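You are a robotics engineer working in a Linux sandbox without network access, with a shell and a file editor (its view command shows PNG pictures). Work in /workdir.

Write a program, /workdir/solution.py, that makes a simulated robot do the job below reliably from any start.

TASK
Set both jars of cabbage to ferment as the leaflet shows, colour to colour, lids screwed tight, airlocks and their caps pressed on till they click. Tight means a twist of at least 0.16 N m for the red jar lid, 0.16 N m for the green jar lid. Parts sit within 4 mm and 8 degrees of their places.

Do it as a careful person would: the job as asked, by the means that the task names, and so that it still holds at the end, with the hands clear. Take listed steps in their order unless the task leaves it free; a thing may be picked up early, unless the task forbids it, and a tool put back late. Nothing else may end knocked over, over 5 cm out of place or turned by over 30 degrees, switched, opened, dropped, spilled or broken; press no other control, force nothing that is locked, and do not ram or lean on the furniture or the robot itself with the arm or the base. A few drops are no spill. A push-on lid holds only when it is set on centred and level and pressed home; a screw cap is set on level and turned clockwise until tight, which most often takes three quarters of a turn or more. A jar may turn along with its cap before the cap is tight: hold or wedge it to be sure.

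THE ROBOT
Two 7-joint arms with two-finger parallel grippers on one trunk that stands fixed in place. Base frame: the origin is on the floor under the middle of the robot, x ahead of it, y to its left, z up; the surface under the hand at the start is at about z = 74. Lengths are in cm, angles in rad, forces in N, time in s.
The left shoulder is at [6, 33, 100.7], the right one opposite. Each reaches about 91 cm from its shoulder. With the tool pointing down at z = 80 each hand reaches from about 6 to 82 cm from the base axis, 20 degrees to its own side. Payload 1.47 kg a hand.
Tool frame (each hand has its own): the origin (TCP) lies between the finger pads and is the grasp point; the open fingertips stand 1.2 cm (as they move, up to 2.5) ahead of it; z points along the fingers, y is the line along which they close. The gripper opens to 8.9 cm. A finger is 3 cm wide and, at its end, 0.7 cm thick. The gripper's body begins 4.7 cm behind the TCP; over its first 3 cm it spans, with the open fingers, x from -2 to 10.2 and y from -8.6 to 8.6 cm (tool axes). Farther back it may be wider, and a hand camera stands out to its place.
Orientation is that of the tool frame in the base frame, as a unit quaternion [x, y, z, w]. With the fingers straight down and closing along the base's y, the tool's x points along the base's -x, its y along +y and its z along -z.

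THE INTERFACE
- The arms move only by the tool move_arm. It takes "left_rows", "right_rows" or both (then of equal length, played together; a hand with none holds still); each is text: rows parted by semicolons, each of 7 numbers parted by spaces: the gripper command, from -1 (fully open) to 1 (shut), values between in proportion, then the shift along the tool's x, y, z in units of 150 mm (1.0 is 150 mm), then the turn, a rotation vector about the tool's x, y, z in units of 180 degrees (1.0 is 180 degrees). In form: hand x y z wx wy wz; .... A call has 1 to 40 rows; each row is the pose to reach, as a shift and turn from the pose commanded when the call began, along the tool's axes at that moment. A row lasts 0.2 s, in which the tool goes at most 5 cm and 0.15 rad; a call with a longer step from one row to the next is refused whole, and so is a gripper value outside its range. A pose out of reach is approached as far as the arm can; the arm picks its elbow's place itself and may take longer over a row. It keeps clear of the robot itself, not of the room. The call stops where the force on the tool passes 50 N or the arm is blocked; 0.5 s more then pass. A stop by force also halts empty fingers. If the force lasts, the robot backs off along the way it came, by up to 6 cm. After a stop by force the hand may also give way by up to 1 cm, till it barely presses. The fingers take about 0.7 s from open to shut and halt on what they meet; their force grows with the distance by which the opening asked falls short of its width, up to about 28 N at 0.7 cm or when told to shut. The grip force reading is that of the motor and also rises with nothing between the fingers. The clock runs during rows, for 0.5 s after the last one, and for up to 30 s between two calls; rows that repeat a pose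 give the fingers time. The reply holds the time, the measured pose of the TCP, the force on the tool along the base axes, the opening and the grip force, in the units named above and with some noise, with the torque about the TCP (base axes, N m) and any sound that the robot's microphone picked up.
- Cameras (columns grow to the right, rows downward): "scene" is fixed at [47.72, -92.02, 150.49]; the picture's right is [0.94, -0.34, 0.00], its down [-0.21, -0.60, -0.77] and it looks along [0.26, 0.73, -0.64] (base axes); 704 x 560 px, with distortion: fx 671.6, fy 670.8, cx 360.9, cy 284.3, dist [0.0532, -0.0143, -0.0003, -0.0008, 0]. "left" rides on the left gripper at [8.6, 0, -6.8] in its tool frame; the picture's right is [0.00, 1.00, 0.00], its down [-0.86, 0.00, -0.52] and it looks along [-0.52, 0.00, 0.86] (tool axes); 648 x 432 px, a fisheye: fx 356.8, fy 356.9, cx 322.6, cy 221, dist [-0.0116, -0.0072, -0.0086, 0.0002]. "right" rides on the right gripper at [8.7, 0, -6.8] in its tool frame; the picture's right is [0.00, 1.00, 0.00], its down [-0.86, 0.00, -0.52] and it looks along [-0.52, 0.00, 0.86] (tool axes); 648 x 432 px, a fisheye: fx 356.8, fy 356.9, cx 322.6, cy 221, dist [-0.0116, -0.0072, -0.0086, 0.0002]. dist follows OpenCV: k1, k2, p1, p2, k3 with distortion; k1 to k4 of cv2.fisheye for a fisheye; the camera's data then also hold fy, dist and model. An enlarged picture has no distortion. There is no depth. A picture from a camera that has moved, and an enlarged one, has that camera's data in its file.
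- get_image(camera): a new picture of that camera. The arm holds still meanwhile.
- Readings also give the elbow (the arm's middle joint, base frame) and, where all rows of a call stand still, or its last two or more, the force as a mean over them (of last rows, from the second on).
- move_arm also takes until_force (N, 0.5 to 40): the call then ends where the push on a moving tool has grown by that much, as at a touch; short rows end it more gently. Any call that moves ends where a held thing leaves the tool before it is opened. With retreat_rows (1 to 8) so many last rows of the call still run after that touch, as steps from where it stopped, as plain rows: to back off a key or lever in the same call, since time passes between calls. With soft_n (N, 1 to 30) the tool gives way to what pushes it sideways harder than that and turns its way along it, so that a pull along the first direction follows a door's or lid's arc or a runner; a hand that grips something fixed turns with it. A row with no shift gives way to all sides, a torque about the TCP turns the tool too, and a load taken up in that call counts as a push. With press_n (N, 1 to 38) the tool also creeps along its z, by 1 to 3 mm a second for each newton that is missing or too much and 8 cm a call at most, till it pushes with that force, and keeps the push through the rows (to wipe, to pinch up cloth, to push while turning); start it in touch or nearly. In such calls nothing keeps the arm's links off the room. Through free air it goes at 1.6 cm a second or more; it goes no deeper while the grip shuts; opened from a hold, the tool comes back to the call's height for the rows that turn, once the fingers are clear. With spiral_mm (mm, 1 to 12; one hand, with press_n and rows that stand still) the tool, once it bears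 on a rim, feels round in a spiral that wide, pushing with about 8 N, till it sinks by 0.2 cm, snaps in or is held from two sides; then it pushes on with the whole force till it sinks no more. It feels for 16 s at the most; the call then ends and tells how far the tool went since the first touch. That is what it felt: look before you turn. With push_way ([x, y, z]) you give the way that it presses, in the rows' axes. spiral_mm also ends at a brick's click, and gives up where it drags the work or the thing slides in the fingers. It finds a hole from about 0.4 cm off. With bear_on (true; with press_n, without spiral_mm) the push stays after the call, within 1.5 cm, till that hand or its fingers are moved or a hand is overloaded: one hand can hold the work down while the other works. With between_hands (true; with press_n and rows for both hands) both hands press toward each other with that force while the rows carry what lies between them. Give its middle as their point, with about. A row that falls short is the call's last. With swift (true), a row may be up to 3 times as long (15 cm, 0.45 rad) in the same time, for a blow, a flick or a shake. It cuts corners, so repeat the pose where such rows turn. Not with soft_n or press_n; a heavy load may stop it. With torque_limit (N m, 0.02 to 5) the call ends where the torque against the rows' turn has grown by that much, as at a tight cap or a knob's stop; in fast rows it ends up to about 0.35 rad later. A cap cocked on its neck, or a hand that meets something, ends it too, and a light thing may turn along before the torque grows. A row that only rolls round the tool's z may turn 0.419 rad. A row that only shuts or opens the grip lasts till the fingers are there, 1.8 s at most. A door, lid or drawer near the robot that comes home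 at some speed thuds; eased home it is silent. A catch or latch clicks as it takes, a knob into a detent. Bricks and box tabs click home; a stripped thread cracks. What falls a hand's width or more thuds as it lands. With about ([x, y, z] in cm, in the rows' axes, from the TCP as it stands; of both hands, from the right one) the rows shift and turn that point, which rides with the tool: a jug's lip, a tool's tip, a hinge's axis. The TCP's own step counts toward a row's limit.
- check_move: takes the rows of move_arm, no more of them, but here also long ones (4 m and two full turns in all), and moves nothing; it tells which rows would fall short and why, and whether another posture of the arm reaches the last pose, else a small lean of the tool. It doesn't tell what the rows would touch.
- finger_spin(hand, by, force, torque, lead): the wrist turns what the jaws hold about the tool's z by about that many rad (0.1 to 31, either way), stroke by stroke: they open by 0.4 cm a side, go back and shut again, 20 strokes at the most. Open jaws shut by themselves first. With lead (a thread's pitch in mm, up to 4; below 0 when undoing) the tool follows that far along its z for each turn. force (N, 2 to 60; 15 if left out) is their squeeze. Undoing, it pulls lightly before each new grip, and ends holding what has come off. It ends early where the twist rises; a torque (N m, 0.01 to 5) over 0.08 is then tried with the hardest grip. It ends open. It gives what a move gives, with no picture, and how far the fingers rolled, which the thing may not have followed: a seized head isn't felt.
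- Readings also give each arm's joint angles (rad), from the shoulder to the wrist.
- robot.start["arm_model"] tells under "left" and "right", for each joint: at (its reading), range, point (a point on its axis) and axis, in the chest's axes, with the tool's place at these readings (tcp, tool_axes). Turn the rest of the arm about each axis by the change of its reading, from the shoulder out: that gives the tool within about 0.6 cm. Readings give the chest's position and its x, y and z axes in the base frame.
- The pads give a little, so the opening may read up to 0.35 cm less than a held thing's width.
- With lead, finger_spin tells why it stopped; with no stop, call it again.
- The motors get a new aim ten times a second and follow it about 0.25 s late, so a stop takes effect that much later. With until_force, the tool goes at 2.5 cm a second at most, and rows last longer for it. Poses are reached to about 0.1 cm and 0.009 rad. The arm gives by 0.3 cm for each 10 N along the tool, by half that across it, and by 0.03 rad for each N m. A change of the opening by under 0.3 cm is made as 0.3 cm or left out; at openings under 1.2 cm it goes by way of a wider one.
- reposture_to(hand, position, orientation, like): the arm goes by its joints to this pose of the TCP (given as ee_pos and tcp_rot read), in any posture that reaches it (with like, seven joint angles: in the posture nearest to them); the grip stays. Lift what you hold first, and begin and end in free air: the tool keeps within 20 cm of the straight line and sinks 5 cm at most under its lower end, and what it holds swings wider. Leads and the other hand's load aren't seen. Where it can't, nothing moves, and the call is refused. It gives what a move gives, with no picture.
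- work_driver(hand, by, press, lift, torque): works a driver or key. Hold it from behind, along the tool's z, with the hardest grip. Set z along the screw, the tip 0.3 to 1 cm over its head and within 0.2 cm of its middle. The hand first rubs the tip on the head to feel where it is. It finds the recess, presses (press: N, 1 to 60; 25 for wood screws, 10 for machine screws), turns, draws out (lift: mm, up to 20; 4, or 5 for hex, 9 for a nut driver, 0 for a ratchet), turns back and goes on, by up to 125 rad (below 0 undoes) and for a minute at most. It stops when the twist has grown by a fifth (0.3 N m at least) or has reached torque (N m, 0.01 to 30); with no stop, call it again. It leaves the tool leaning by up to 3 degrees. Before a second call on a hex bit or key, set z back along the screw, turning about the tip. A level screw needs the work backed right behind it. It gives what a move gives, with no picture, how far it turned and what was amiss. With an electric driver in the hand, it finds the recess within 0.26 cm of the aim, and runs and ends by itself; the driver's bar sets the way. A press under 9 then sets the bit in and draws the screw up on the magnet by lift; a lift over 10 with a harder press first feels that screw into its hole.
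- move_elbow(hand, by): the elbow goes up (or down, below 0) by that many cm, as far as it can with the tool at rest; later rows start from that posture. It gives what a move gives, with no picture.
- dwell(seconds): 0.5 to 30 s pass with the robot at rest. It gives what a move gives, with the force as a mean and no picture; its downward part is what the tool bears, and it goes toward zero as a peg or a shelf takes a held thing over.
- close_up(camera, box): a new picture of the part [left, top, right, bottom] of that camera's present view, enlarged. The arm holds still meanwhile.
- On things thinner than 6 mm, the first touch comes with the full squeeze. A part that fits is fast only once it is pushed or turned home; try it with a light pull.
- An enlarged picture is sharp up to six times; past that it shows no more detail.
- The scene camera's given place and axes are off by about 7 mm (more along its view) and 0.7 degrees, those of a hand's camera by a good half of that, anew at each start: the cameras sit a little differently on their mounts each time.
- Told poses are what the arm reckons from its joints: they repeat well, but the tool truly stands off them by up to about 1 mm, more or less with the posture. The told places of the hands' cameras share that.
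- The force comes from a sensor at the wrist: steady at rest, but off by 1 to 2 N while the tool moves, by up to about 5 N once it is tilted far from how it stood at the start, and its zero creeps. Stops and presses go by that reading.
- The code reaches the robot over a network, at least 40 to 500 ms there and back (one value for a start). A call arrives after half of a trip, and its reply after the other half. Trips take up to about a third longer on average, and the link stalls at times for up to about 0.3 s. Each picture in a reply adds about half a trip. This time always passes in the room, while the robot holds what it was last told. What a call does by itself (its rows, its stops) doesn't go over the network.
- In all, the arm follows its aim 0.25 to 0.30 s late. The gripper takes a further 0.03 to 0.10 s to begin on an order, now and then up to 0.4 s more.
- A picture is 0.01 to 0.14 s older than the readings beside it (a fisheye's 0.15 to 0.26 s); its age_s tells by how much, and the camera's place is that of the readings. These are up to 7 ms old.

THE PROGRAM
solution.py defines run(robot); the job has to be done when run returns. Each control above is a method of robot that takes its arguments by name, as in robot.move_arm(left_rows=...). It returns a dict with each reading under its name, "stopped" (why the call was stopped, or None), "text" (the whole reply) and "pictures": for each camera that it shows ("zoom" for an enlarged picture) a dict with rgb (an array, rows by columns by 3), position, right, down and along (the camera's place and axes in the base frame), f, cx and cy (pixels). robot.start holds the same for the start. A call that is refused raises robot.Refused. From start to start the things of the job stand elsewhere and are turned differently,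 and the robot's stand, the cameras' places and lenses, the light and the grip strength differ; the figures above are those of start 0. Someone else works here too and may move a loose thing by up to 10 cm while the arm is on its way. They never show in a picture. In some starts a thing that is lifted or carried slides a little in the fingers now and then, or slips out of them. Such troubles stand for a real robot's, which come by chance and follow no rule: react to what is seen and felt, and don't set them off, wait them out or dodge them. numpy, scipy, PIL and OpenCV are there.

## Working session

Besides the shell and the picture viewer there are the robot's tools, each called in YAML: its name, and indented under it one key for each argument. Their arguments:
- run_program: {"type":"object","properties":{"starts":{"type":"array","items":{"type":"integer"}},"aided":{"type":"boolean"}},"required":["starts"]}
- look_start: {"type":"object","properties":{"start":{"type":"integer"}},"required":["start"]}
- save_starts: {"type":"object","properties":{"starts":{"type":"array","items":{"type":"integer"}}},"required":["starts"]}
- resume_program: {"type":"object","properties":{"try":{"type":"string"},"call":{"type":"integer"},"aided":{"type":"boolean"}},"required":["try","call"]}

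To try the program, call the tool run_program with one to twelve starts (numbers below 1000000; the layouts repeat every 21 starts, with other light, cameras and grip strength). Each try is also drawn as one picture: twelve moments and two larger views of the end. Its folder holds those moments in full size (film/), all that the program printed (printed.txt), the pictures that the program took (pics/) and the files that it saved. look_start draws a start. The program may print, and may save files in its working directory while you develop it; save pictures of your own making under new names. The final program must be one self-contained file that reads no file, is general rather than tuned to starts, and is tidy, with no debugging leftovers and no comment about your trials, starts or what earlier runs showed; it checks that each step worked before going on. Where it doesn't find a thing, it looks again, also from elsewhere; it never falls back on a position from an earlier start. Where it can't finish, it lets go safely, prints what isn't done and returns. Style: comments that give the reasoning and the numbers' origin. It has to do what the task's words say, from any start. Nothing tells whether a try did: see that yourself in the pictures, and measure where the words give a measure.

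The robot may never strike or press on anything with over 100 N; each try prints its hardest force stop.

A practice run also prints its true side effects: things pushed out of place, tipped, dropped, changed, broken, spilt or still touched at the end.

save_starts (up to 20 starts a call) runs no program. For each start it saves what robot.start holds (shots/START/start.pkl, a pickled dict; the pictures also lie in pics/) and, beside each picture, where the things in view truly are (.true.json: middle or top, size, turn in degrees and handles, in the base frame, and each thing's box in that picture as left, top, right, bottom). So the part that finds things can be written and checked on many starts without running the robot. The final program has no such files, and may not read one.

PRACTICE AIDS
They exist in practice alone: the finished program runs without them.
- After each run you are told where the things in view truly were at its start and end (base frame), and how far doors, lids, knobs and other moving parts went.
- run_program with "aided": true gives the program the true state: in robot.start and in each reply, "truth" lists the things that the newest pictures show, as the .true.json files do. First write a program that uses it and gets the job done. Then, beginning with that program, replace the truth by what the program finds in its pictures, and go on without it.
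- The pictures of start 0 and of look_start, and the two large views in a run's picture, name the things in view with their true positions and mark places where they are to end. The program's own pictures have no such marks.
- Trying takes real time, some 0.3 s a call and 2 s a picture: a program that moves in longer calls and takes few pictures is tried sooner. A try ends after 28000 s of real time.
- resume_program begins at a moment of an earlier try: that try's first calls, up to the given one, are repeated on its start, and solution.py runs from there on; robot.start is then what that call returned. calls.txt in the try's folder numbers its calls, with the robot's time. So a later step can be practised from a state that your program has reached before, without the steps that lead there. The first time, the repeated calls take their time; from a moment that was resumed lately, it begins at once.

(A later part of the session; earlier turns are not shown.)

run_program:
  starts: [83,84,85,86,87,88,89,90,91,92,93,94]
  aided: true

```text
start 83: the program ran to its end; ended at 143 s after 55 calls; force stops 0; side effects: none; picture: runs/026_start83/film.png
truly, at the start (base frame, cm): jar stand middle [60.7, -3.0, 75.6], turned -95.0 degrees; red cabbage jar middle [47.0, 7.3, 80.8], turned -107.0 degrees; glass weight middle [70.7, 18.5, 77.1], turned -48.0 degrees; airlock float middle [63.0, 28.5, 77.5], turned -89.0 degrees; white cabbage jar middle [70.9, -32.1, 82.4], turned 73.0 degrees; glass weight middle [63.1, -44.4, 77.1], turned 173.0 degrees; airlock float middle [64.2, -32.5, 77.5], turned -92.0 degrees; red jar lid middle [45.1, -36.8, 75.3], turned 146.0 degrees; red airlock middle [72.1, 1.1, 75.6], turned 118.0 degrees;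 red airlock cap middle [56.0, -31.2, 76.3], turned 49.0 degrees; green jar lid middle [47.5, 38.3, 76.9], turned 92.0 degrees; green airlock middle [66.3, -53.2, 75.6], turned -126.0 degrees; green airlock cap middle [59.2, 34.1, 76.3], turned -29.0 degrees; fermenting set left board middle [62.0, 28.5, 74.8], turned -89.0 degrees
truly, at the end (base frame, cm): jar stand middle [60.7, -3.0, 75.6], turned -95.0 degrees; red cabbage jar middle [47.0, 7.3, 80.8], turned -107.0 degrees; glass weight middle [70.7, 18.5, 77.1], turned -48.0 degrees; airlock float middle [63.0, 28.5, 77.5], turned -89.0 degrees; white cabbage jar middle [70.9, -32.1, 82.4], turned 73.0 degrees; glass weight middle [63.1, -44.4, 77.1], turned 173.0 degrees; airlock float middle [64.2, -32.5, 77.5], turned -92.0 degrees; red jar lid middle [45.1, -36.8, 75.3], turned 146.0 degrees; red airlock middle [72.1, 1.1, 75.6], turned 118.0 degrees; red airlock cap middle [56.0, -31.2, 76.3], turned 49.0 degrees; green jar lid middle [47.5, 38.3, 76.9], turned 92.0 degrees; green airlock middle [66.3, -53.2, 75.6], turned -126.0 degrees; green airlock cap middle [59.2, 34.1, 76.3], turned -29.0 degrees; fermenting set left board middle [62.0, 28.5, 74.8], turned -89.0 degrees
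           ^^^^^^^^^^^^^^^^^^^^^^
AttributeError: 'NoneType' object has no attribute 'split'

ing.kind, 6 * skew)
                 ~~~~~^^^^^^^^^^^^^^^^^^^^^^
  File "solution.py", line 876, in __init__
    thing, rows = Thing(kind, T=np.eye(4)), []
                  ~~~~~^^^^^^^^^^^^^^^^^^^
  File "solution.py", line 368, in __init__
    self.main_colour = self.marks[0][1].split()[-1]
                       ^^^^^^^^^^^^^^^^^^^^^^
AttributeError: 'NoneType' object has no attribute 'split'

ing.kind, 6 * skew)
                 ~~~~~^^^^^^^^^^^^^^^^^^^^^^
  File "solution.py", line 876, in __init__
    thing, rows = Thing(kind, T=np.eye(4)), []
                  ~~~~~^^^^^^^^^^^^^^^^^^^
  File "solution.py", line 368, in __init__
    self.main_colour = self.marks[0][1].split()[-1]
                       ^^^^^^^^^^^^^^^^^^^^^^
AttributeError: 'NoneType' object has no attribute 'split'

ing.kind, 6 * skew)
                 ~~~~~^^^^^^^^^^^^^^^^^^^^^^
  File "solution.py", line 876, in __init__
    thing, rows = Thing(kind, T=np.eye(4)), []
                  ~~~~~^^^^^^^^^^^^^^^^^^^
  File "solution.py", line 368, in __init__
    self.main_colour = self.marks[0][1].split()[-1]
                       ^^^^^^^^^^^^^^^^^^^^^^
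AttributeError: 'NoneType' object has no attribute 'split'

ing.kind, 6 * skew)
                 ~~~~~^^^^^^^^^^^^^^^^^^^^^^
  File "solution.py", line 876, in __init__
    thing, rows = Thing(kind, T=np.eye(4)), []
                  ~~~~~^^^^^^^^^^^^^^^^^^^
  File "solution.py", line 368, in __init__
    self.main_colour = self.marks[0][1].split()[-1]
                       ^^^^^^^^^^^^^^^^^^^^^^
AttributeError: 'NoneType' object has no attribute 'split'

ing.kind, 6 * skew)
                 ~~~~~^^^^^^^^^^^^^^^^^^^^^^
  File "solution.py", line 876, in __init__
    thing, rows = Thing(kind, T=np.eye(4)), []
                  ~~~~~^^^^^^^^^^^^^^^^^^^
  File "solution.py", line 368, in __init__
    self.main_colour = self.marks[0][1].split()[-1]
                       ^^^^^^^^^^^^^^^^^^^^^^
AttributeError: 'NoneType' object has no attribute 'split'

ing.kind, 6 * skew)
                 ~~~~~^^^^^^^^^^^^^^^^^^^^^^
  File "solution.py", line 876, in __init__
    thing, rows = Thing(kind, T=np.eye(4)), []
                  ~~~~~^^^^^^^^^^^^^^^^^^^
  File "solution.py", line 368, in __init__
    self.main_colour = self.marks[0][1].split()[-1]
                       ^^^^^^^^^^^^^^^^^^^^^^
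AttributeError: 'NoneType' object has no attribute 'split'

start 84: the program ran to its end; ended at 143 s after 55 calls; force stops 0; side effects: none; picture: runs/026_start84/film.png
truly, at the start (base frame, cm): jar stand middle [63.5, -9.0, 75.6], turned -90.0 degrees; red cabbage jar middle [52.3, 14.6, 82.4], turned -35.0 degrees; glass weight middle [48.2, 0.1, 75.5], turned 88.0 degrees; airlock float middle [65.0, 22.8, 77.5], turned -90.0 degrees; white cabbage jar middle [54.3, -44.6, 82.4], turned 178.0 degrees; glass weight middle [62.4, -33.8, 77.1], turned 91.0 degrees; airlock float middle [64.5, -38.5, 77.5], turned -90.0 degrees; red jar lid middle [74.5, -9.8, 75.3], turned -156.0 degrees; red airlock middle [45.8, 28.9, 75.6], turned 105.0 degrees; red airlock cap middle [71.7, -38.3, 76.3], turned -12.0 degrees; green jar lid middle [51.8, -19.2, 75.3], turned 50.0 degrees; green airlock middle [88.8, -54.3, 75.6], turned -128.0 degrees; green airlock cap middle [61.5, 29.0, 76.3], turned 1.0 degrees; fermenting set left board middle [64.0, 22.8, 74.8], turned -90.0 degrees; fermenting set right board middle [63.5, -38.5, 74.8], turned -90.0 degrees
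truly, at the end (base frame, cm): jar stand middle [63.5, -9.0, 75.6], turned -90.0 degrees; red cabbage jar middle [52.3, 14.6, 82.4], turned -35.0 degrees; glass weight middle [48.2, 0.1, 75.5], turned 88.0 degrees; airlock float middle [65.0, 22.8, 77.5], turned -90.0 degrees; white cabbage jar middle [54.3, -44.6, 82.4], turned 178.0 degrees; glass weight middle [62.4, -33.8, 77.1], turned 91.0 degrees; airlock float middle [64.5, -38.5, 77.5], turned -90.0 degrees; red jar lid middle [74.5, -9.8, 75.3], turned -156.0 degrees; red airlock middle [45.8, 28.9, 75.6], turned 105.0 degrees; red airlock cap middle [71.7, -38.3, 76.3], turned -12.0 degrees; green jar lid middle [51.8, -19.2, 75.3], turned 50.0 degrees; green airlock middle [88.8, -54.3, 75.6], turned -128.0 degrees; green airlock cap middle [61.5, 29.0, 76.3], turned 1.0 degrees; fermenting set left board middle [64.0, 22.8, 74.8], turned -90.0 degrees
           ^^^^^^^^^^^^^^^^^^^^^^
AttributeError: 'NoneType' object has no attribute 'split'

ing.kind, 6 * skew)
                 ~~~~~^^^^^^^^^^^^^^^^^^^^^^
  File "solution.py", line 876, in __init__
    thing, rows = Thing(kind, T=np.eye(4)), []
                  ~~~~~^^^^^^^^^^^^^^^^^^^
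  File "solution.py", line 368, in __init__
    self.main_colour = self.marks[0][1].split()[-1]
                       ^^^^^^^^^^^^^^^^^^^^^^
AttributeError: 'NoneType' object has no attribute 'split'

ing.kind, 6 * skew)
                 ~~~~~^^^^^^^^^^^^^^^^^^^^^^
  File "solution.py", line 876, in __init__
    thing, rows = Thing(kind, T=np.eye(4)), []
                  ~~~~~^^^^^^^^^^^^^^^^^^^
  File "solution.py", line 368, in __init__
    self.main_colour = self.marks[0][1].split()[-1]
                       ^^^^^^^^^^^^^^^^^^^^^^
AttributeError: 'NoneType' object has no attribute 'split'

ing.kind, 6 * skew)
                 ~~~~~^^^^^^^^^^^^^^^^^^^^^^
  File "solution.py", line 876, in __init__
    thing, rows = Thing(kind, T=np.eye(4)), []
                  ~~~~~^^^^^^^^^^^^^^^^^^^
  File "solution.py", line 368, in __init__
    self.main_colour = self.marks[0][1].split()[-1]
                       ^^^^^^^^^^^^^^^^^^^^^^
AttributeError: 'NoneType' object has no attribute 'split'

ing.kind, 6 * skew)
                 ~~~~~^^^^^^^^^^^^^^^^^^^^^^
  File "solution.py", line 876, in __init__
    thing, rows = Thing(kind, T=np.eye(4)), []
                  ~~~~~^^^^^^^^^^^^^^^^^^^
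  File "solution.py", line 368, in __init__
    self.main_colour = self.marks[0][1].split()[-1]
                       ^^^^^^^^^^^^^^^^^^^^^^
AttributeError: 'NoneType' object has no attribute 'split'

ing.kind, 6 * skew)
                 ~~~~~^^^^^^^^^^^^^^^^^^^^^^
  File "solution.py", line 876, in __init__
    thing, rows = Thing(kind, T=np.eye(4)), []
                  ~~~~~^^^^^^^^^^^^^^^^^^^
  File "solution.py", line 368, in __init__
    self.main_colour = self.marks[0][1].split()[-1]
                       ^^^^^^^^^^^^^^^^^^^^^^
AttributeError: 'NoneType' object has no attribute 'split'

ing.kind, 6 * skew)
                 ~~~~~^^^^^^^^^^^^^^^^^^^^^^
  File "solution.py", line 876, in __init__
    thing, rows = Thing(kind, T=np.eye(4)), []
                  ~~~~~^^^^^^^^^^^^^^^^^^^
  File "solution.py", line 368, in __init__
    self.main_colour = self.marks[0][1].split()[-1]
                       ^^^^^^^^^^^^^^^^^^^^^^
AttributeError: 'NoneType' object has no attribute 'split'

start 85: the program ran to its end; ended at 147 s after 59 calls; force stops 0; side effects: none; picture: runs/026_start85/film.png
truly, at the start (base frame, cm): jar stand middle [64.2, -2.8, 75.6], turned -89.0 degrees; red cabbage jar middle [49.2, 27.7, 82.4], turned -114.0 degrees; glass weight middle [78.5, 40.5, 75.5], turned 64.0 degrees; airlock float middle [64.5, 25.5, 77.5], turned -90.0 degrees; white cabbage jar middle [49.9, -4.1, 80.8], turned 104.0 degrees; glass weight middle [53.4, -14.1, 75.5], turned -9.0 degrees; airlock float middle [64.5, -33.5, 77.5], turned -90.0 degrees; red jar lid middle [66.3, -50.5, 75.3], turned 110.0 degrees; red airlock middle [47.6, 4.9, 75.6], turned 129.0 degrees; red airlock cap middle [67.2, -28.3, 76.3], turned -60.0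 degrees; green jar lid middle [74.6, 17.6, 76.9], turned -4.0 degrees; green airlock middle [73.9, -10.0, 75.6], turned -75.0 degrees; green airlock cap middle [62.1, 40.9, 74.7], turned -178.0 degrees; fermenting set right board middle [63.5, -33.5, 74.8], turned -90.0 degrees
truly, at the end (base frame, cm): jar stand middle [64.2, -2.8, 75.6], turned -89.0 degrees; red cabbage jar middle [49.2, 27.7, 82.4], turned -114.0 degrees; glass weight middle [78.5, 40.5, 75.5], turned 64.0 degrees; airlock float middle [64.5, 25.5, 77.5], turned -90.0 degrees; white cabbage jar middle [49.9, -4.1, 80.8], turned 104.0 degrees; glass weight middle [53.4, -14.1, 75.5], turned -9.0 degrees; airlock float middle [64.5, -33.5, 77.5], turned -90.0 degrees; red jar lid middle [66.3, -50.5, 75.3], turned 110.0 degrees; red airlock middle [47.6, 4.9, 75.6], turned 129.0 degrees; red airlock cap middle [67.2, -28.3, 76.3], turned -60.0 degrees; green jar lid middle [74.6, 17.6, 76.9], turned -4.0 degrees; green airlock middle [73.9, -10.0, 75.6], turned -75.0 degrees; green airlock cap middle [62.1, 40.9, 74.7], turned -178.0 degrees; fermenting set left board middle [63.5, 25.5, 74.8], turned -90.0 degrees
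           ^^^^^^^^^^^^^^^^^^^^^^
AttributeError: 'NoneType' object has no attribute 'split'

ing.kind, 6 * skew)
                 ~~~~~^^^^^^^^^^^^^^^^^^^^^^
  File "solution.py", line 876, in __init__
    thing, rows = Thing(kind, T=np.eye(4)), []
                  ~~~~~^^^^^^^^^^^^^^^^^^^
  File "solution.py", line 368, in __init__
    self.main_colour = self.marks[0][1].split()[-1]
                       ^^^^^^^^^^^^^^^^^^^^^^
AttributeError: 'NoneType' object has no attribute 'split'

ing.kind, 6 * skew)
                 ~~~~~^^^^^^^^^^^^^^^^^^^^^^
  File "solution.py", line 876, in __init__
    thing, rows = Thing(kind, T=np.eye(4)), []
                  ~~~~~^^^^^^^^^^^^^^^^^^^
  File "solution.py", line 368, in __init__
    self.main_colour = self.marks[0][1].split()[-1]
                       ^^^^^^^^^^^^^^^^^^^^^^
AttributeError: 'NoneType' object has no attribute 'split'

ing.kind, 6 * skew)
                 ~~~~~^^^^^^^^^^^^^^^^^^^^^^
  File "solution.py", line 876, in __init__
    thing, rows = Thing(kind, T=np.eye(4)), []
                  ~~~~~^^^^^^^^^^^^^^^^^^^
  File "solution.py", line 368, in __init__
    self.main_colour = self.marks[0][1].split()[-1]
                       ^^^^^^^^^^^^^^^^^^^^^^
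AttributeError: 'NoneType' object has no attribute 'split'

ing.kind, 6 * skew)
                 ~~~~~^^^^^^^^^^^^^^^^^^^^^^
  File "solution.py", line 876, in __init__
    thing, rows = Thing(kind, T=np.eye(4)), []
                  ~~~~~^^^^^^^^^^^^^^^^^^^
  File "solution.py", line 368, in __init__
    self.main_colour = self.marks[0][1].split()[-1]
                       ^^^^^^^^^^^^^^^^^^^^^^
AttributeError: 'NoneType' object has no attribute 'split'

ing.kind, 6 * skew)
                 ~~~~~^^^^^^^^^^^^^^^^^^^^^^
  File "solution.py", line 876, in __init__
    thing, rows = Thing(kind, T=np.eye(4)), []
                  ~~~~~^^^^^^^^^^^^^^^^^^^
  File "solution.py", line 368, in __init__
    self.main_colour = self.marks[0][1].split()[-1]
                       ^^^^^^^^^^^^^^^^^^^^^^
AttributeError: 'NoneType' object has no attribute 'split'

ing.kind, 6 * skew)
                 ~~~~~^^^^^^^^^^^^^^^^^^^^^^
  File "solution.py", line 876, in __init__
    thing, rows = Thing(kind, T=np.eye(4)), []
                  ~~~~~^^^^^^^^^^^^^^^^^^^
  File "solution.py", line 368, in __init__
    self.main_colour = self.marks[0][1].split()[-1]
                       ^^^^^^^^^^^^^^^^^^^^^^
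AttributeError: 'NoneType' object has no attribute 'split'

start 86: the program ran to its end; ended at 129 s after 55 calls; force stops 0; side effects: none; picture: runs/026_start86/film.png
truly, at the start (base frame, cm): jar stand middle [62.1, -3.9, 75.6], turned -93.0 degrees; red cabbage jar middle [49.2, 30.6, 82.4], turned 146.0 degrees; glass weight middle [77.1, -1.0, 75.5], turned 176.0 degrees; airlock float middle [64.1, 24.9, 77.5], turned -88.0 degrees; white cabbage jar middle [50.4, -14.5, 80.8], turned -15.0 degrees; glass weight middle [80.7, -46.0, 76.3], turned -46.0 degrees; airlock float middle [64.5, -33.5, 77.5], turned -90.0 degrees; red jar lid middle [46.9, 0.5, 75.3], turned 156.0 degrees; red airlock middle [74.3, 7.1, 75.6], turned 177.0 degrees; red airlock cap middle [56.0, -42.4, 76.3], turned 165.0 degrees; green jar lid middle [75.3, 28.8, 76.9], turned -107.0 degrees; green airlock middle [46.4, -39.1, 75.6], turned 95.0 degrees; green airlock cap middle [69.0, 42.0, 74.7], turned -142.0 degrees; fermenting set right board middle [63.5, -33.5, 74.8], turned -90.0 degrees
truly, at the end (base frame, cm): jar stand middle [62.1, -3.9, 75.6], turned -93.0 degrees; red cabbage jar middle [49.2, 30.6, 82.4], turned 146.0 degrees; glass weight middle [77.1, -1.0, 75.5], turned 176.0 degrees; airlock float middle [64.1, 24.9, 77.5], turned -88.0 degrees; white cabbage jar middle [50.4, -14.5, 80.8], turned -15.0 degrees; glass weight middle [80.7, -46.0, 76.3], turned -46.0 degrees; airlock float middle [64.5, -33.5, 77.5], turned -90.0 degrees; red jar lid middle [46.9, 0.5, 75.3], turned 156.0 degrees; red airlock middle [74.3, 7.1, 75.6], turned 177.0 degrees; red airlock cap middle [56.0, -42.4, 76.3], turned 165.0 degrees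; green jar lid middle [75.3, 28.8, 76.9], turned -107.0 degrees; green airlock middle [46.4, -39.1, 75.6], turned 95.0 degrees; green airlock cap middle [69.0, 42.0, 74.7], turned -142.0 degrees; fermenting set left board middle [63.1, 24.9, 74.8], turned -88.0 degrees
           ^^^^^^^^^^^^^^^^^^^^^^
AttributeError: 'NoneType' object has no attribute 'split'

ing.kind, 6 * skew)
                 ~~~~~^^^^^^^^^^^^^^^^^^^^^^
  File "solution.py", line 876, in __init__
    thing, rows = Thing(kind, T=np.eye(4)), []
                  ~~~~~^^^^^^^^^^^^^^^^^^^
  File "solution.py", line 368, in __init__
    self.main_colour = self.marks[0][1].split()[-1]
                       ^^^^^^^^^^^^^^^^^^^^^^
AttributeError: 'NoneType' object has no attribute 'split'

ing.kind, 6 * skew)
                 ~~~~~^^^^^^^^^^^^^^^^^^^^^^
  File "solution.py", line 876, in __init__
    thing, rows = Thing(kind, T=np.eye(4)), []
                  ~~~~~^^^^^^^^^^^^^^^^^^^
  File "solution.py", line 368, in __init__
    self.main_colour = self.marks[0][1].split()[-1]
                       ^^^^^^^^^^^^^^^^^^^^^^
AttributeError: 'NoneType' object has no attribute 'split'

ing.kind, 6 * skew)
                 ~~~~~^^^^^^^^^^^^^^^^^^^^^^
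  File "solution.py", line 876, in __init__
    thing, rows = Thing(kind, T=np.eye(4)), []
                  ~~~~~^^^^^^^^^^^^^^^^^^^
  File "solution.py", line 368, in __init__
    self.main_colour = self.marks[0][1].split()[-1]
                       ^^^^^^^^^^^^^^^^^^^^^^
AttributeError: 'NoneType' object has no attribute 'split'

ing.kind, 6 * skew)
                 ~~~~~^^^^^^^^^^^^^^^^^^^^^^
  File "solution.py", line 876, in __init__
    thing, rows = Thing(kind, T=np.eye(4)), []
                  ~~~~~^^^^^^^^^^^^^^^^^^^
  File "solution.py", line 368, in __init__
    self.main_colour = self.marks[0][1].split()[-1]
                       ^^^^^^^^^^^^^^^^^^^^^^
AttributeError: 'NoneType' object has no attribute 'split'

ing.kind, 6 * skew)
                 ~~~~~^^^^^^^^^^^^^^^^^^^^^^
  File "solution.py", line 876, in __init__
    thing, rows = Thing(kind, T=np.eye(4)), []
                  ~~~~~^^^^^^^^^^^^^^^^^^^
  File "solution.py", line 368, in __init__
    self.main_colour = self.marks[0][1].split()[-1]
                       ^^^^^^^^^^^^^^^^^^^^^^
AttributeError: 'NoneType' object has no attribute 'split'

ing.kind, 6 * skew)
                 ~~~~~^^^^^^^^^^^^^^^^^^^^^^
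  File "solution.py", line 876, in __init__
    thing, rows = Thing(kind, T=np.eye(4)), []
                  ~~~~~^^^^^^^^^^^^^^^^^^^
  File "solution.py", line 368, in __init__
    self.main_colour = self.marks[0][1].split()[-1]
                       ^^^^^^^^^^^^^^^^^^^^^^
AttributeError: 'NoneType' object has no attribute 'split'

start 87: the program ran to its end; ended at 139 s after 55 calls; force stops 0; side effects: none; picture: runs/026_start87/film.png
truly, at the start (base frame, cm): jar stand middle [68.5, 1.0, 75.6], turned -90.0 degrees; red cabbage jar middle [94.3, 33.2, 77.0], turned -80.0 degrees; glass weight middle [74.8, 22.4, 77.1], turned -56.0 degrees; airlock float middle [69.5, 30.5, 77.5], turned -90.0 degrees; white cabbage jar middle [79.9, 6.8, 80.8], turned 103.0 degrees; glass weight middle [57.3, -6.0, 75.5], turned 108.0 degrees; airlock float middle [67.4, -29.7, 77.5], turned -99.0 degrees; red jar lid middle [64.9, -17.5, 76.9], turned 71.0 degrees; red airlock middle [53.2, 7.9, 75.6], turned 149.0 degrees; red airlock cap middle [49.7, -32.6, 75.7], turned 69.0 degrees; green jar lid middle [70.2, 39.7, 76.9], turned 85.0 degrees; green airlock middle [80.3, -3.4, 75.6], turned -105.0 degrees; green airlock cap middle [55.0, 34.3, 76.3], turned 29.0 degrees
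truly, at the end (base frame, cm): jar stand middle [68.5, 1.0, 75.6], turned -90.0 degrees; red cabbage jar middle [94.3, 33.2, 77.0], turned -80.0 degrees; glass weight middle [74.8, 22.4, 77.1], turned -56.0 degrees; airlock float middle [69.5, 30.5, 77.5], turned -90.0 degrees; white cabbage jar middle [79.9, 6.8, 80.8], turned 103.0 degrees; glass weight middle [57.3, -6.0, 75.5], turned 108.0 degrees; airlock float middle [67.4, -29.7, 77.5], turned -99.0 degrees; red jar lid middle [64.9, -17.5, 76.9], turned 71.0 degrees; red airlock middle [53.2, 7.9, 75.6], turned 149.0 degrees; red airlock cap middle [49.7, -32.6, 75.7], turned 69.0 degrees; green jar lid middle [70.2, 39.7, 76.9], turned 85.0 degrees; green airlock middle [80.3, -3.4, 75.6], turned -105.0 degrees; green airlock cap middle [55.0, 34.3, 76.3], turned 29.0 degrees; fermenting set left board middle [68.5, 30.5, 74.8], turned -90.0 degrees; fermenting set leaflet middle [96.6, -2.0, 87.3], turned -91.0 degrees
           ^^^^^^^^^^^^^^^^^^^^^^
AttributeError: 'NoneType' object has no attribute 'split'

ing.kind, 6 * skew)
                 ~~~~~^^^^^^^^^^^^^^^^^^^^^^
  File "solution.py", line 876, in __init__
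    thing, rows = Thing(kind, T=np.eye(4)), []
                  ~~~~~^^^^^^^^^^^^^^^^^^^
  File "solution.py", line 368, in __init__
    self.main_colour = self.marks[0][1].split()[-1]
                       ^^^^^^^^^^^^^^^^^^^^^^
AttributeError: 'NoneType' object has no attribute 'split'

ing.kind, 6 * skew)
                 ~~~~~^^^^^^^^^^^^^^^^^^^^^^
  File "solution.py", line 876, in __init__
    thing, rows = Thing(kind, T=np.eye(4)), []
                  ~~~~~^^^^^^^^^^^^^^^^^^^
  File "solution.py", line 368, in __init__
    self.main_colour = self.marks[0][1].split()[-1]
                       ^^^^^^^^^^^^^^^^^^^^^^
AttributeError: 'NoneType' object has no attribute 'split'

ing.kind, 6 * skew)
                 ~~~~~^^^^^^^^^^^^^^^^^^^^^^
  File "solution.py", line 876, in __init__
    thing, rows = Thing(kind, T=np.eye(4)), []
                  ~~~~~^^^^^^^^^^^^^^^^^^^
  File "solution.py", line 368, in __init__
    self.main_colour = self.marks[0][1].split()[-1]
                       ^^^^^^^^^^^^^^^^^^^^^^
AttributeError: 'NoneType' object has no attribute 'split'

ing.kind, 6 * skew)
                 ~~~~~^^^^^^^^^^^^^^^^^^^^^^
  File "solution.py", line 876, in __init__
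    thing, rows = Thing(kind, T=np.eye(4)), []
                  ~~~~~^^^^^^^^^^^^^^^^^^^
  File "solution.py", line 368, in __init__
    self.main_colour = self.marks[0][1].split()[-1]
                       ^^^^^^^^^^^^^^^^^^^^^^
AttributeError: 'NoneType' object has no attribute 'split'

ing.kind, 6 * skew)
                 ~~~~~^^^^^^^^^^^^^^^^^^^^^^
  File "solution.py", line 876, in __init__
    thing, rows = Thing(kind, T=np.eye(4)), []
                  ~~~~~^^^^^^^^^^^^^^^^^^^
  File "solution.py", line 368, in __init__
    self.main_colour = self.marks[0][1].split()[-1]
                       ^^^^^^^^^^^^^^^^^^^^^^
AttributeError: 'NoneType' object has no attribute 'split'

ing.kind, 6 * skew)
                 ~~~~~^^^^^^^^^^^^^^^^^^^^^^
  File "solution.py", line 876, in __init__
    thing, rows = Thing(kind, T=np.eye(4)), []
                  ~~~~~^^^^^^^^^^^^^^^^^^^
  File "solution.py", line 368, in __init__
    self.main_colour = self.marks[0][1].split()[-1]
                       ^^^^^^^^^^^^^^^^^^^^^^
AttributeError: 'NoneType' object has no attribute 'split'

start 88: the program ran to its end; ended at 146 s after 56 calls; force stops 0; side effects: none; picture: runs/026_start88/film.png
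truly, at the start (base frame, cm): jar stand middle [64.9, -14.1, 75.6], turned -90.0 degrees; red cabbage jar middle [47.3, -0.8, 80.8], turned -81.0 degrees; glass weight middle [52.7, -12.6, 75.5], turned -21.0 degrees; airlock float middle [64.5, 15.5, 77.5], turned -90.0 degrees; white cabbage jar middle [88.4, -53.9, 77.0], turned -96.0 degrees; glass weight middle [59.8, -52.6, 77.1], turned -65.0 degrees; airlock float middle [64.1, -42.9, 77.5], turned -89.0 degrees; red jar lid middle [46.7, -33.0, 76.4], turned 54.0 degrees; red airlock middle [76.9, 38.3, 75.6], turned 144.0 degrees; red airlock cap middle [69.9, -53.3, 76.3], turned 84.0 degrees; green jar lid middle [57.4, 3.9, 76.9], turned 159.0 degrees; green airlock middle [80.4, -62.3, 75.6], turned -3.0 degrees; green airlock cap middle [70.4, 25.0, 76.3], turned 12.0 degrees; fermenting set left board middle [63.5, 15.5, 74.8], turned -90.0 degrees
truly, at the end (base frame, cm): jar stand middle [64.9, -14.1, 75.6], turned -90.0 degrees; red cabbage jar middle [47.3, -0.8, 80.8], turned -81.0 degrees; glass weight middle [52.7, -12.6, 75.5], turned -21.0 degrees; airlock float middle [64.5, 15.5, 77.5], turned -90.0 degrees; white cabbage jar middle [88.4, -53.9, 77.0], turned -96.0 degrees; glass weight middle [59.8, -52.6, 77.1], turned -65.0 degrees; airlock float middle [64.1, -42.9, 77.5], turned -89.0 degrees; red jar lid middle [46.7, -33.0, 76.4], turned 54.0 degrees; red airlock middle [76.9, 38.3, 75.6], turned 144.0 degrees; red airlock cap middle [69.9, -53.3, 76.3], turned 84.0 degrees; green jar lid middle [57.4, 3.9, 76.9], turned 159.0 degrees; green airlock middle [80.4, -62.3, 75.6], turned -3.0 degrees; green airlock cap middle [70.4, 25.0, 76.3], turned 12.0 degrees; fermenting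 set left board middle [63.5, 15.5, 74.8], turned -90.0 degrees
           ^^^^^^^^^^^^^^^^^^^^^^
AttributeError: 'NoneType' object has no attribute 'split'

ing.kind, 6 * skew)
                 ~~~~~^^^^^^^^^^^^^^^^^^^^^^
  File "solution.py", line 876, in __init__
    thing, rows = Thing(kind, T=np.eye(4)), []
                  ~~~~~^^^^^^^^^^^^^^^^^^^
  File "solution.py", line 368, in __init__
    self.main_colour = self.marks[0][1].split()[-1]
                       ^^^^^^^^^^^^^^^^^^^^^^
AttributeError: 'NoneType' object has no attribute 'split'

ing.kind, 6 * skew)
                 ~~~~~^^^^^^^^^^^^^^^^^^^^^^
  File "solution.py", line 876, in __init__
    thing, rows = Thing(kind, T=np.eye(4)), []
                  ~~~~~^^^^^^^^^^^^^^^^^^^
  File "solution.py", line 368, in __init__
    self.main_colour = self.marks[0][1].split()[-1]
                       ^^^^^^^^^^^^^^^^^^^^^^
AttributeError: 'NoneType' object has no attribute 'split'

ing.kind, 6 * skew)
                 ~~~~~^^^^^^^^^^^^^^^^^^^^^^
  File "solution.py", line 876, in __init__
    thing, rows = Thing(kind, T=np.eye(4)), []
                  ~~~~~^^^^^^^^^^^^^^^^^^^
  File "solution.py", line 368, in __init__
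    self.main_colour = self.marks[0][1].split()[-1]
                       ^^^^^^^^^^^^^^^^^^^^^^
AttributeError: 'NoneType' object has no attribute 'split'

ing.kind, 6 * skew)
                 ~~~~~^^^^^^^^^^^^^^^^^^^^^^
  File "solution.py", line 876, in __init__
    thing, rows = Thing(kind, T=np.eye(4)), []
                  ~~~~~^^^^^^^^^^^^^^^^^^^
  File "solution.py", line 368, in __init__
    self.main_colour = self.marks[0][1].split()[-1]
                       ^^^^^^^^^^^^^^^^^^^^^^
AttributeError: 'NoneType' object has no attribute 'split'

ing.kind, 6 * skew)
                 ~~~~~^^^^^^^^^^^^^^^^^^^^^^
  File "solution.py", line 876, in __init__
    thing, rows = Thing(kind, T=np.eye(4)), []
                  ~~~~~^^^^^^^^^^^^^^^^^^^
  File "solution.py", line 368, in __init__
    self.main_colour = self.marks[0][1].split()[-1]
                       ^^^^^^^^^^^^^^^^^^^^^^
AttributeError: 'NoneType' object has no attribute 'split'

ing.kind, 6 * skew)
                 ~~~~~^^^^^^^^^^^^^^^^^^^^^^
  File "solution.py", line 876, in __init__
    thing, rows = Thing(kind, T=np.eye(4)), []
                  ~~~~~^^^^^^^^^^^^^^^^^^^
  File "solution.py", line 368, in __init__
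    self.main_colour = self.marks[0][1].split()[-1]
                       ^^^^^^^^^^^^^^^^^^^^^^
AttributeError: 'NoneType' object has no attribute 'split'

start 89: the program ran to its end; ended at 137 s after 57 calls; force stops 0; side effects: none; picture: runs/026_start89/film.png
truly, at the start (base frame, cm): jar stand middle [64.3, -12.9, 75.6], turned -98.0 degrees; red cabbage jar middle [58.0, 9.3, 82.4], turned -151.0 degrees; glass weight middle [49.7, 5.9, 76.3], turned 0.0 degrees; airlock float middle [63.9, 19.6, 77.5], turned -94.0 degrees; white cabbage jar middle [49.1, -48.3, 82.4], turned -136.0 degrees; glass weight middle [44.8, -23.9, 75.5], turned -76.0 degrees; airlock float middle [61.0, -40.9, 77.5], turned -90.0 degrees; red jar lid middle [61.0, -47.3, 76.9], turned -103.0 degrees; red airlock middle [85.4, 30.2, 75.6], turned 76.0 degrees; red airlock cap middle [74.9, -53.8, 75.6], turned 115.0 degrees; green jar lid middle [48.4, -3.5, 75.3], turned -179.0 degrees; green airlock middle [67.1, -57.7, 75.6], turned -161.0 degrees; green airlock cap middle [56.4, 26.9, 76.3], turned -147.0 degrees; fermenting set left board middle [62.9, 19.7, 74.8], turned -94.0 degrees; folded green t-shirt middle [59.1, -76.9, 79.2], turned -90.0 degrees; folded grey t-shirt middle [59.7, -77.5, 77.1], turned -89.0 degrees
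truly, at the end (base frame, cm): jar stand middle [64.3, -12.9, 75.6], turned -98.0 degrees; red cabbage jar middle [58.0, 9.3, 82.4], turned -151.0 degrees; glass weight middle [49.7, 5.9, 76.3], turned 0.0 degrees; airlock float middle [63.9, 19.6, 77.5], turned -94.0 degrees; white cabbage jar middle [49.1, -48.3, 82.4], turned -136.0 degrees; glass weight middle [44.8, -23.9, 75.5], turned -76.0 degrees; airlock float middle [61.0, -40.9, 77.5], turned -90.0 degrees; red jar lid middle [61.0, -47.3, 76.9], turned -103.0 degrees; red airlock middle [85.4, 30.2, 75.6], turned 76.0 degrees; red airlock cap middle [74.9, -53.8, 75.6], turned 115.0 degrees; green jar lid middle [48.4, -3.5, 75.3], turned -179.0 degrees; green airlock middle [67.1, -57.7, 75.6], turned -161.0 degrees; green airlock cap middle [56.4, 26.9, 76.3], turned -147.0 degrees; fermenting set left board middle [62.9, 19.7, 74.8], turned -94.0 degrees
           ^^^^^^^^^^^^^^^^^^^^^^
AttributeError: 'NoneType' object has no attribute 'split'

ing.kind, 6 * skew)
                 ~~~~~^^^^^^^^^^^^^^^^^^^^^^
  File "solution.py", line 876, in __init__
    thing, rows = Thing(kind, T=np.eye(4)), []
                  ~~~~~^^^^^^^^^^^^^^^^^^^
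  File "solution.py", line 368, in __init__
    self.main_colour = self.marks[0][1].split()[-1]
                       ^^^^^^^^^^^^^^^^^^^^^^
AttributeError: 'NoneType' object has no attribute 'split'

ing.kind, 6 * skew)
                 ~~~~~^^^^^^^^^^^^^^^^^^^^^^
  File "solution.py", line 876, in __init__
    thing, rows = Thing(kind, T=np.eye(4)), []
                  ~~~~~^^^^^^^^^^^^^^^^^^^
  File "solution.py", line 368, in __init__
    self.main_colour = self.marks[0][1].split()[-1]
                       ^^^^^^^^^^^^^^^^^^^^^^
AttributeError: 'NoneType' object has no attribute 'split'

ing.kind, 6 * skew)
                 ~~~~~^^^^^^^^^^^^^^^^^^^^^^
  File "solution.py", line 876, in __init__
    thing, rows = Thing(kind, T=np.eye(4)), []
                  ~~~~~^^^^^^^^^^^^^^^^^^^
  File "solution.py", line 368, in __init__
    self.main_colour = self.marks[0][1].split()[-1]
                       ^^^^^^^^^^^^^^^^^^^^^^
AttributeError: 'NoneType' object has no attribute 'split'

ing.kind, 6 * skew)
                 ~~~~~^^^^^^^^^^^^^^^^^^^^^^
  File "solution.py", line 876, in __init__
    thing, rows = Thing(kind, T=np.eye(4)), []
                  ~~~~~^^^^^^^^^^^^^^^^^^^
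  File "solution.py", line 368, in __init__
    self.main_colour = self.marks[0][1].split()[-1]
                       ^^^^^^^^^^^^^^^^^^^^^^
AttributeError: 'NoneType' object has no attribute 'split'

ing.kind, 6 * skew)
                 ~~~~~^^^^^^^^^^^^^^^^^^^^^^
  File "solution.py", line 876, in __init__
    thing, rows = Thing(kind, T=np.eye(4)), []
                  ~~~~~^^^^^^^^^^^^^^^^^^^
  File "solution.py", line 368, in __init__
    self.main_colour = self.marks[0][1].split()[-1]
                       ^^^^^^^^^^^^^^^^^^^^^^
AttributeError: 'NoneType' object has no attribute 'split'

ing.kind, 6 * skew)
                 ~~~~~^^^^^^^^^^^^^^^^^^^^^^
  File "solution.py", line 876, in __init__
    thing, rows = Thing(kind, T=np.eye(4)), []
                  ~~~~~^^^^^^^^^^^^^^^^^^^
  File "solution.py", line 368, in __init__
    self.main_colour = self.marks[0][1].split()[-1]
                       ^^^^^^^^^^^^^^^^^^^^^^
AttributeError: 'NoneType' object has no attribute 'split'

start 90: the program ran to its end; ended at 128 s after 55 calls; force stops 0; side effects: none; picture: runs/026_start90/film.png
truly, at the start (base frame, cm): jar stand middle [63.5, 1.0, 75.6], turned -90.0 degrees; red cabbage jar middle [51.4, 35.0, 82.4], turned -173.0 degrees; glass weight middle [53.2, -6.5, 75.5], turned 30.0 degrees; airlock float middle [63.2, 30.5, 77.5], turned -83.0 degrees; white cabbage jar middle [75.1, 2.4, 80.8], turned -121.0 degrees; glass weight middle [57.2, -39.2, 77.1], turned 6.0 degrees; airlock float middle [62.8, -27.8, 77.5], turned -90.0 degrees; red jar lid middle [50.1, -39.1, 76.9], turned 88.0 degrees; red airlock middle [79.6, 42.8, 75.6], turned 74.0 degrees; red airlock cap middle [49.5, -26.6, 76.3], turned 61.0 degrees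; green jar lid middle [51.2, 4.2, 75.3], turned -53.0 degrees; green airlock middle [76.9, -49.3, 75.6], turned -39.0 degrees; green airlock cap middle [61.5, 44.1, 75.7], turned -161.0 degrees; fermenting set right board middle [61.8, -27.8, 74.8], turned -90.0 degrees; fermenting set left board middle [62.2, 30.4, 74.8], turned -83.0 degrees
truly, at the end (base frame, cm): jar stand middle [63.5, 1.0, 75.6], turned -90.0 degrees; red cabbage jar middle [51.4, 35.0, 82.4], turned -173.0 degrees; glass weight middle [53.2, -6.5, 75.5], turned 30.0 degrees; airlock float middle [63.2, 30.5, 77.5], turned -83.0 degrees; white cabbage jar middle [75.1, 2.4, 80.8], turned -121.0 degrees; glass weight middle [57.2, -39.2, 77.1], turned 6.0 degrees; airlock float middle [62.8, -27.8, 77.5], turned -90.0 degrees; red jar lid middle [50.1, -39.1, 76.9], turned 88.0 degrees; red airlock middle [79.6, 42.8, 75.6], turned 74.0 degrees; red airlock cap middle [49.5, -26.6, 76.3], turned 61.0 degrees; green jar lid middle [51.2, 4.2, 75.3], turned -53.0 degrees; green airlock middle [76.9, -49.3, 75.6], turned -39.0 degrees; green airlock cap middle [61.5, 44.1, 75.7], turned -161.0 degrees; fermenting set left board middle [62.2, 30.4, 74.8], turned -83.0 degrees
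           ^^^^^^^^^^^^^^^^^^^^^^
AttributeError: 'NoneType' object has no attribute 'split'

ing.kind, 6 * skew)
                 ~~~~~^^^^^^^^^^^^^^^^^^^^^^
  File "solution.py", line 876, in __init__
    thing, rows = Thing(kind, T=np.eye(4)), []
                  ~~~~~^^^^^^^^^^^^^^^^^^^
  File "solution.py", line 368, in __init__
    self.main_colour = self.marks[0][1].split()[-1]
                       ^^^^^^^^^^^^^^^^^^^^^^
AttributeError: 'NoneType' object has no attribute 'split'

ing.kind, 6 * skew)
                 ~~~~~^^^^^^^^^^^^^^^^^^^^^^
  File "solution.py", line 876, in __init__
    thing, rows = Thing(kind, T=np.eye(4)), []
                  ~~~~~^^^^^^^^^^^^^^^^^^^
  File "solution.py", line 368, in __init__
    self.main_colour = self.marks[0][1].split()[-1]
                       ^^^^^^^^^^^^^^^^^^^^^^
AttributeError: 'NoneType' object has no attribute 'split'

ing.kind, 6 * skew)
                 ~~~~~^^^^^^^^^^^^^^^^^^^^^^
  File "solution.py", line 876, in __init__
    thing, rows = Thing(kind, T=np.eye(4)), []
                  ~~~~~^^^^^^^^^^^^^^^^^^^
  File "solution.py", line 368, in __init__
    self.main_colour = self.marks[0][1].split()[-1]
                       ^^^^^^^^^^^^^^^^^^^^^^
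AttributeError: 'NoneType' object has no attribute 'split'

ing.kind, 6 * skew)
                 ~~~~~^^^^^^^^^^^^^^^^^^^^^^
  File "solution.py", line 876, in __init__
    thing, rows = Thing(kind, T=np.eye(4)), []
                  ~~~~~^^^^^^^^^^^^^^^^^^^
  File "solution.py", line 368, in __init__
    self.main_colour = self.marks[0][1].split()[-1]
                       ^^^^^^^^^^^^^^^^^^^^^^
AttributeError: 'NoneType' object has no attribute 'split'

ing.kind, 6 * skew)
                 ~~~~~^^^^^^^^^^^^^^^^^^^^^^
  File "solution.py", line 876, in __init__
    thing, rows = Thing(kind, T=np.eye(4)), []
                  ~~~~~^^^^^^^^^^^^^^^^^^^
  File "solution.py", line 368, in __init__
    self.main_colour = self.marks[0][1].split()[-1]
                       ^^^^^^^^^^^^^^^^^^^^^^
AttributeError: 'NoneType' object has no attribute 'split'

ing.kind, 6 * skew)
                 ~~~~~^^^^^^^^^^^^^^^^^^^^^^
  File "solution.py", line 876, in __init__
    thing, rows = Thing(kind, T=np.eye(4)), []
                  ~~~~~^^^^^^^^^^^^^^^^^^^
  File "solution.py", line 368, in __init__
    self.main_colour = self.marks[0][1].split()[-1]
                       ^^^^^^^^^^^^^^^^^^^^^^
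AttributeError: 'NoneType' object has no attribute 'split'

start 91: the program ran to its end; ended at 137 s after 55 calls; force stops 0; side effects: none; picture: runs/026_start91/film.png
truly, at the start (base frame, cm): jar stand middle [65.9, 6.1, 75.6], turned -86.0 degrees; red cabbage jar middle [82.1, 41.9, 80.8], turned 124.0 degrees; glass weight middle [71.4, 44.7, 77.1], turned 69.0 degrees; airlock float middle [64.5, 35.5, 77.5], turned -90.0 degrees; white cabbage jar middle [67.8, -16.0, 82.4], turned -45.0 degrees; glass weight middle [66.1, -33.1, 77.1], turned 137.0 degrees; airlock float middle [63.1, -27.3, 77.5], turned -88.0 degrees; red jar lid middle [48.1, -15.5, 76.4], turned 169.0 degrees; red airlock middle [43.3, 28.4, 75.6], turned 143.0 degrees; red airlock cap middle [68.8, -41.3, 75.6], turned -13.0 degrees; green jar lid middle [49.6, 14.5, 75.3], turned 144.0 degrees; green airlock middle [83.7, -34.3, 75.6], turned -88.0 degrees; green airlock cap middle [64.9, 47.8, 76.3], turned 104.0 degrees; fermenting set right board middle [62.1, -27.4, 74.8], turned -88.0 degrees; fermenting set left board middle [63.5, 35.5, 74.8], turned -90.0 degrees
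truly, at the end (base frame, cm): jar stand middle [65.9, 6.1, 75.6], turned -86.0 degrees; red cabbage jar middle [82.1, 41.9, 80.8], turned 124.0 degrees; glass weight middle [71.4, 44.7, 77.1], turned 69.0 degrees; airlock float middle [64.5, 35.5, 77.5], turned -90.0 degrees; white cabbage jar middle [67.8, -16.0, 82.4], turned -45.0 degrees; glass weight middle [66.1, -33.1, 77.1], turned 137.0 degrees; airlock float middle [63.1, -27.3, 77.5], turned -88.0 degrees; red jar lid middle [48.1, -15.5, 76.4], turned 169.0 degrees; red airlock middle [43.3, 28.4, 75.6], turned 143.0 degrees; red airlock cap middle [68.8, -41.3, 75.6], turned -13.0 degrees; green jar lid middle [49.6, 14.5, 75.3], turned 144.0 degrees; green airlock middle [83.7, -34.3, 75.6], turned -88.0 degrees; green airlock cap middle [64.9, 47.8, 76.3], turned 104.0 degrees; fermenting set left board middle [63.5, 35.5, 74.8], turned -90.0 degrees; fermenting set leaflet middle [93.5, 9.0, 87.3], turned -81.0 degrees
           ^^^^^^^^^^^^^^^^^^^^^^
AttributeError: 'NoneType' object has no attribute 'split'

ing.kind, 6 * skew)
                 ~~~~~^^^^^^^^^^^^^^^^^^^^^^
  File "solution.py", line 876, in __init__
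    thing, rows = Thing(kind, T=np.eye(4)), []
                  ~~~~~^^^^^^^^^^^^^^^^^^^
  File "solution.py", line 368, in __init__
    self.main_colour = self.marks[0][1].split()[-1]
                       ^^^^^^^^^^^^^^^^^^^^^^
AttributeError: 'NoneType' object has no attribute 'split'

ing.kind, 6 * skew)
                 ~~~~~^^^^^^^^^^^^^^^^^^^^^^
  File "solution.py", line 876, in __init__
    thing, rows = Thing(kind, T=np.eye(4)), []
                  ~~~~~^^^^^^^^^^^^^^^^^^^
  File "solution.py", line 368, in __init__
    self.main_colour = self.marks[0][1].split()[-1]
                       ^^^^^^^^^^^^^^^^^^^^^^
AttributeError: 'NoneType' object has no attribute 'split'

ing.kind, 6 * skew)
                 ~~~~~^^^^^^^^^^^^^^^^^^^^^^
  File "solution.py", line 876, in __init__
    thing, rows = Thing(kind, T=np.eye(4)), []
                  ~~~~~^^^^^^^^^^^^^^^^^^^
  File "solution.py", line 368, in __init__
    self.main_colour = self.marks[0][1].split()[-1]
                       ^^^^^^^^^^^^^^^^^^^^^^
AttributeError: 'NoneType' object has no attribute 'split'

ing.kind, 6 * skew)
                 ~~~~~^^^^^^^^^^^^^^^^^^^^^^
  File "solution.py", line 876, in __init__
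    thing, rows = Thing(kind, T=np.eye(4)), []
                  ~~~~~^^^^^^^^^^^^^^^^^^^
  File "solution.py", line 368, in __init__
    self.main_colour = self.marks[0][1].split()[-1]
                       ^^^^^^^^^^^^^^^^^^^^^^
AttributeError: 'NoneType' object has no attribute 'split'

ing.kind, 6 * skew)
                 ~~~~~^^^^^^^^^^^^^^^^^^^^^^
  File "solution.py", line 876, in __init__
    thing, rows = Thing(kind, T=np.eye(4)), []
                  ~~~~~^^^^^^^^^^^^^^^^^^^
  File "solution.py", line 368, in __init__
    self.main_colour = self.marks[0][1].split()[-1]
                       ^^^^^^^^^^^^^^^^^^^^^^
AttributeError: 'NoneType' object has no attribute 'split'

ing.kind, 6 * skew)
                 ~~~~~^^^^^^^^^^^^^^^^^^^^^^
  File "solution.py", line 876, in __init__
    thing, rows = Thing(kind, T=np.eye(4)), []
                  ~~~~~^^^^^^^^^^^^^^^^^^^
  File "solution.py", line 368, in __init__
    self.main_colour = self.marks[0][1].split()[-1]
                       ^^^^^^^^^^^^^^^^^^^^^^
AttributeError: 'NoneType' object has no attribute 'split'

start 92: the program ran to its end; ended at 148 s after 56 calls; force stops 0; side effects: none; picture: runs/026_start92/film.png
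truly, at the start (base frame, cm): jar stand middle [65.6, -2.1, 75.6], turned -95.0 degrees; red cabbage jar middle [68.4, 41.7, 82.4], turned 15.0 degrees; glass weight middle [48.5, 16.2, 76.5], turned -51.0 degrees; airlock float middle [64.1, 29.4, 77.5], turned -94.0 degrees; white cabbage jar middle [74.8, -25.3, 82.4], turned -171.0 degrees; glass weight middle [52.4, -16.9, 75.5], turned -98.0 degrees; airlock float middle [62.9, -36.2, 77.5], turned -92.0 degrees; red jar lid middle [48.3, -39.4, 76.9], turned -19.0 degrees; red airlock middle [46.2, 34.2, 75.6], turned -173.0 degrees; red airlock cap middle [45.0, -18.5, 74.7], turned 1.0 degrees; green jar lid middle [51.1, 3.4, 75.3], turned 102.0 degrees; green airlock middle [61.1, -55.3, 75.6], turned 175.0 degrees; green airlock cap middle [59.4, 37.9, 76.3], turned 70.0 degrees; fermenting set left board middle [63.1, 29.5, 74.8], turned -94.0 degrees; fermenting set right board middle [61.9, -36.2, 74.8], turned -92.0 degrees
truly, at the end (base frame, cm): jar stand middle [65.6, -2.1, 75.6], turned -95.0 degrees; red cabbage jar middle [68.4, 41.7, 82.4], turned 15.0 degrees; glass weight middle [48.5, 16.2, 76.5], turned -51.0 degrees; airlock float middle [64.1, 29.4, 77.5], turned -94.0 degrees; white cabbage jar middle [74.8, -25.3, 82.4], turned -171.0 degrees; glass weight middle [52.4, -16.9, 75.5], turned -98.0 degrees; airlock float middle [62.9, -36.2, 77.5], turned -92.0 degrees; red jar lid middle [48.3, -39.4, 76.9], turned -19.0 degrees; red airlock middle [46.2, 34.2, 75.6], turned -173.0 degrees; red airlock cap middle [45.0, -18.5, 74.7], turned 1.0 degrees; green jar lid middle [51.1, 3.4, 75.3], turned 102.0 degrees; green airlock middle [61.1, -55.3, 75.6], turned 175.0 degrees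; green airlock cap middle [59.4, 37.9, 76.3], turned 70.0 degrees; fermenting set left board middle [63.1, 29.5, 74.8], turned -94.0 degrees
           ^^^^^^^^^^^^^^^^^^^^^^
AttributeError: 'NoneType' object has no attribute 'split'

ing.kind, 6 * skew)
                 ~~~~~^^^^^^^^^^^^^^^^^^^^^^
  File "solution.py", line 876, in __init__
    thing, rows = Thing(kind, T=np.eye(4)), []
                  ~~~~~^^^^^^^^^^^^^^^^^^^
  File "solution.py", line 368, in __init__
    self.main_colour = self.marks[0][1].split()[-1]
                       ^^^^^^^^^^^^^^^^^^^^^^
AttributeError: 'NoneType' object has no attribute 'split'

ing.kind, 6 * skew)
                 ~~~~~^^^^^^^^^^^^^^^^^^^^^^
  File "solution.py", line 876, in __init__
    thing, rows = Thing(kind, T=np.eye(4)), []
                  ~~~~~^^^^^^^^^^^^^^^^^^^
  File "solution.py", line 368, in __init__
    self.main_colour = self.marks[0][1].split()[-1]
                       ^^^^^^^^^^^^^^^^^^^^^^
AttributeError: 'NoneType' object has no attribute 'split'

ing.kind, 6 * skew)
                 ~~~~~^^^^^^^^^^^^^^^^^^^^^^
  File "solution.py", line 876, in __init__
    thing, rows = Thing(kind, T=np.eye(4)), []
                  ~~~~~^^^^^^^^^^^^^^^^^^^
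  File "solution.py", line 368, in __init__
    self.main_colour = self.marks[0][1].split()[-1]
                       ^^^^^^^^^^^^^^^^^^^^^^
AttributeError: 'NoneType' object has no attribute 'split'

ing.kind, 6 * skew)
                 ~~~~~^^^^^^^^^^^^^^^^^^^^^^
  File "solution.py", line 876, in __init__
    thing, rows = Thing(kind, T=np.eye(4)), []
                  ~~~~~^^^^^^^^^^^^^^^^^^^
  File "solution.py", line 368, in __init__
    self.main_colour = self.marks[0][1].split()[-1]
                       ^^^^^^^^^^^^^^^^^^^^^^
AttributeError: 'NoneType' object has no attribute 'split'

ing.kind, 6 * skew)
                 ~~~~~^^^^^^^^^^^^^^^^^^^^^^
  File "solution.py", line 876, in __init__
    thing, rows = Thing(kind, T=np.eye(4)), []
                  ~~~~~^^^^^^^^^^^^^^^^^^^
  File "solution.py", line 368, in __init__
    self.main_colour = self.marks[0][1].split()[-1]
                       ^^^^^^^^^^^^^^^^^^^^^^
AttributeError: 'NoneType' object has no attribute 'split'

ing.kind, 6 * skew)
                 ~~~~~^^^^^^^^^^^^^^^^^^^^^^
  File "solution.py", line 876, in __init__
    thing, rows = Thing(kind, T=np.eye(4)), []
                  ~~~~~^^^^^^^^^^^^^^^^^^^
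  File "solution.py", line 368, in __init__
    self.main_colour = self.marks[0][1].split()[-1]
                       ^^^^^^^^^^^^^^^^^^^^^^
AttributeError: 'NoneType' object has no attribute 'split'

start 93: the program ran to its end; ended at 144 s after 57 calls; force stops 0; side effects: none; picture: runs/026_start93/film.png
truly, at the start (base frame, cm): jar stand middle [64.2, -7.6, 75.6], turned -90.0 degrees; red cabbage jar middle [52.4, -1.2, 80.8], turned 116.0 degrees; glass weight middle [76.9, 34.7, 76.4], turned -171.0 degrees; airlock float middle [64.5, 20.5, 77.5], turned -90.0 degrees; white cabbage jar middle [76.1, 0.9, 80.8], turned -95.0 degrees; glass weight middle [76.1, -35.2, 76.4], turned -15.0 degrees; airlock float middle [60.5, -36.2, 77.5], turned -91.0 degrees; red jar lid middle [48.4, -33.7, 76.9], turned -70.0 degrees; red airlock middle [46.2, 28.1, 75.6], turned 83.0 degrees; red airlock cap middle [58.1, -28.8, 76.3], turned 132.0 degrees; green jar lid middle [53.6, -14.2, 75.3], turned 2.0 degrees; green airlock middle [60.6, -56.9, 75.6], turned -150.0 degrees; green airlock cap middle [60.3, 35.9, 74.7], turned -15.0 degrees; fermenting set right board middle [59.5, -36.2, 74.8], turned -91.0 degrees; fermenting set left board middle [63.5, 20.5, 74.8], turned -90.0 degrees
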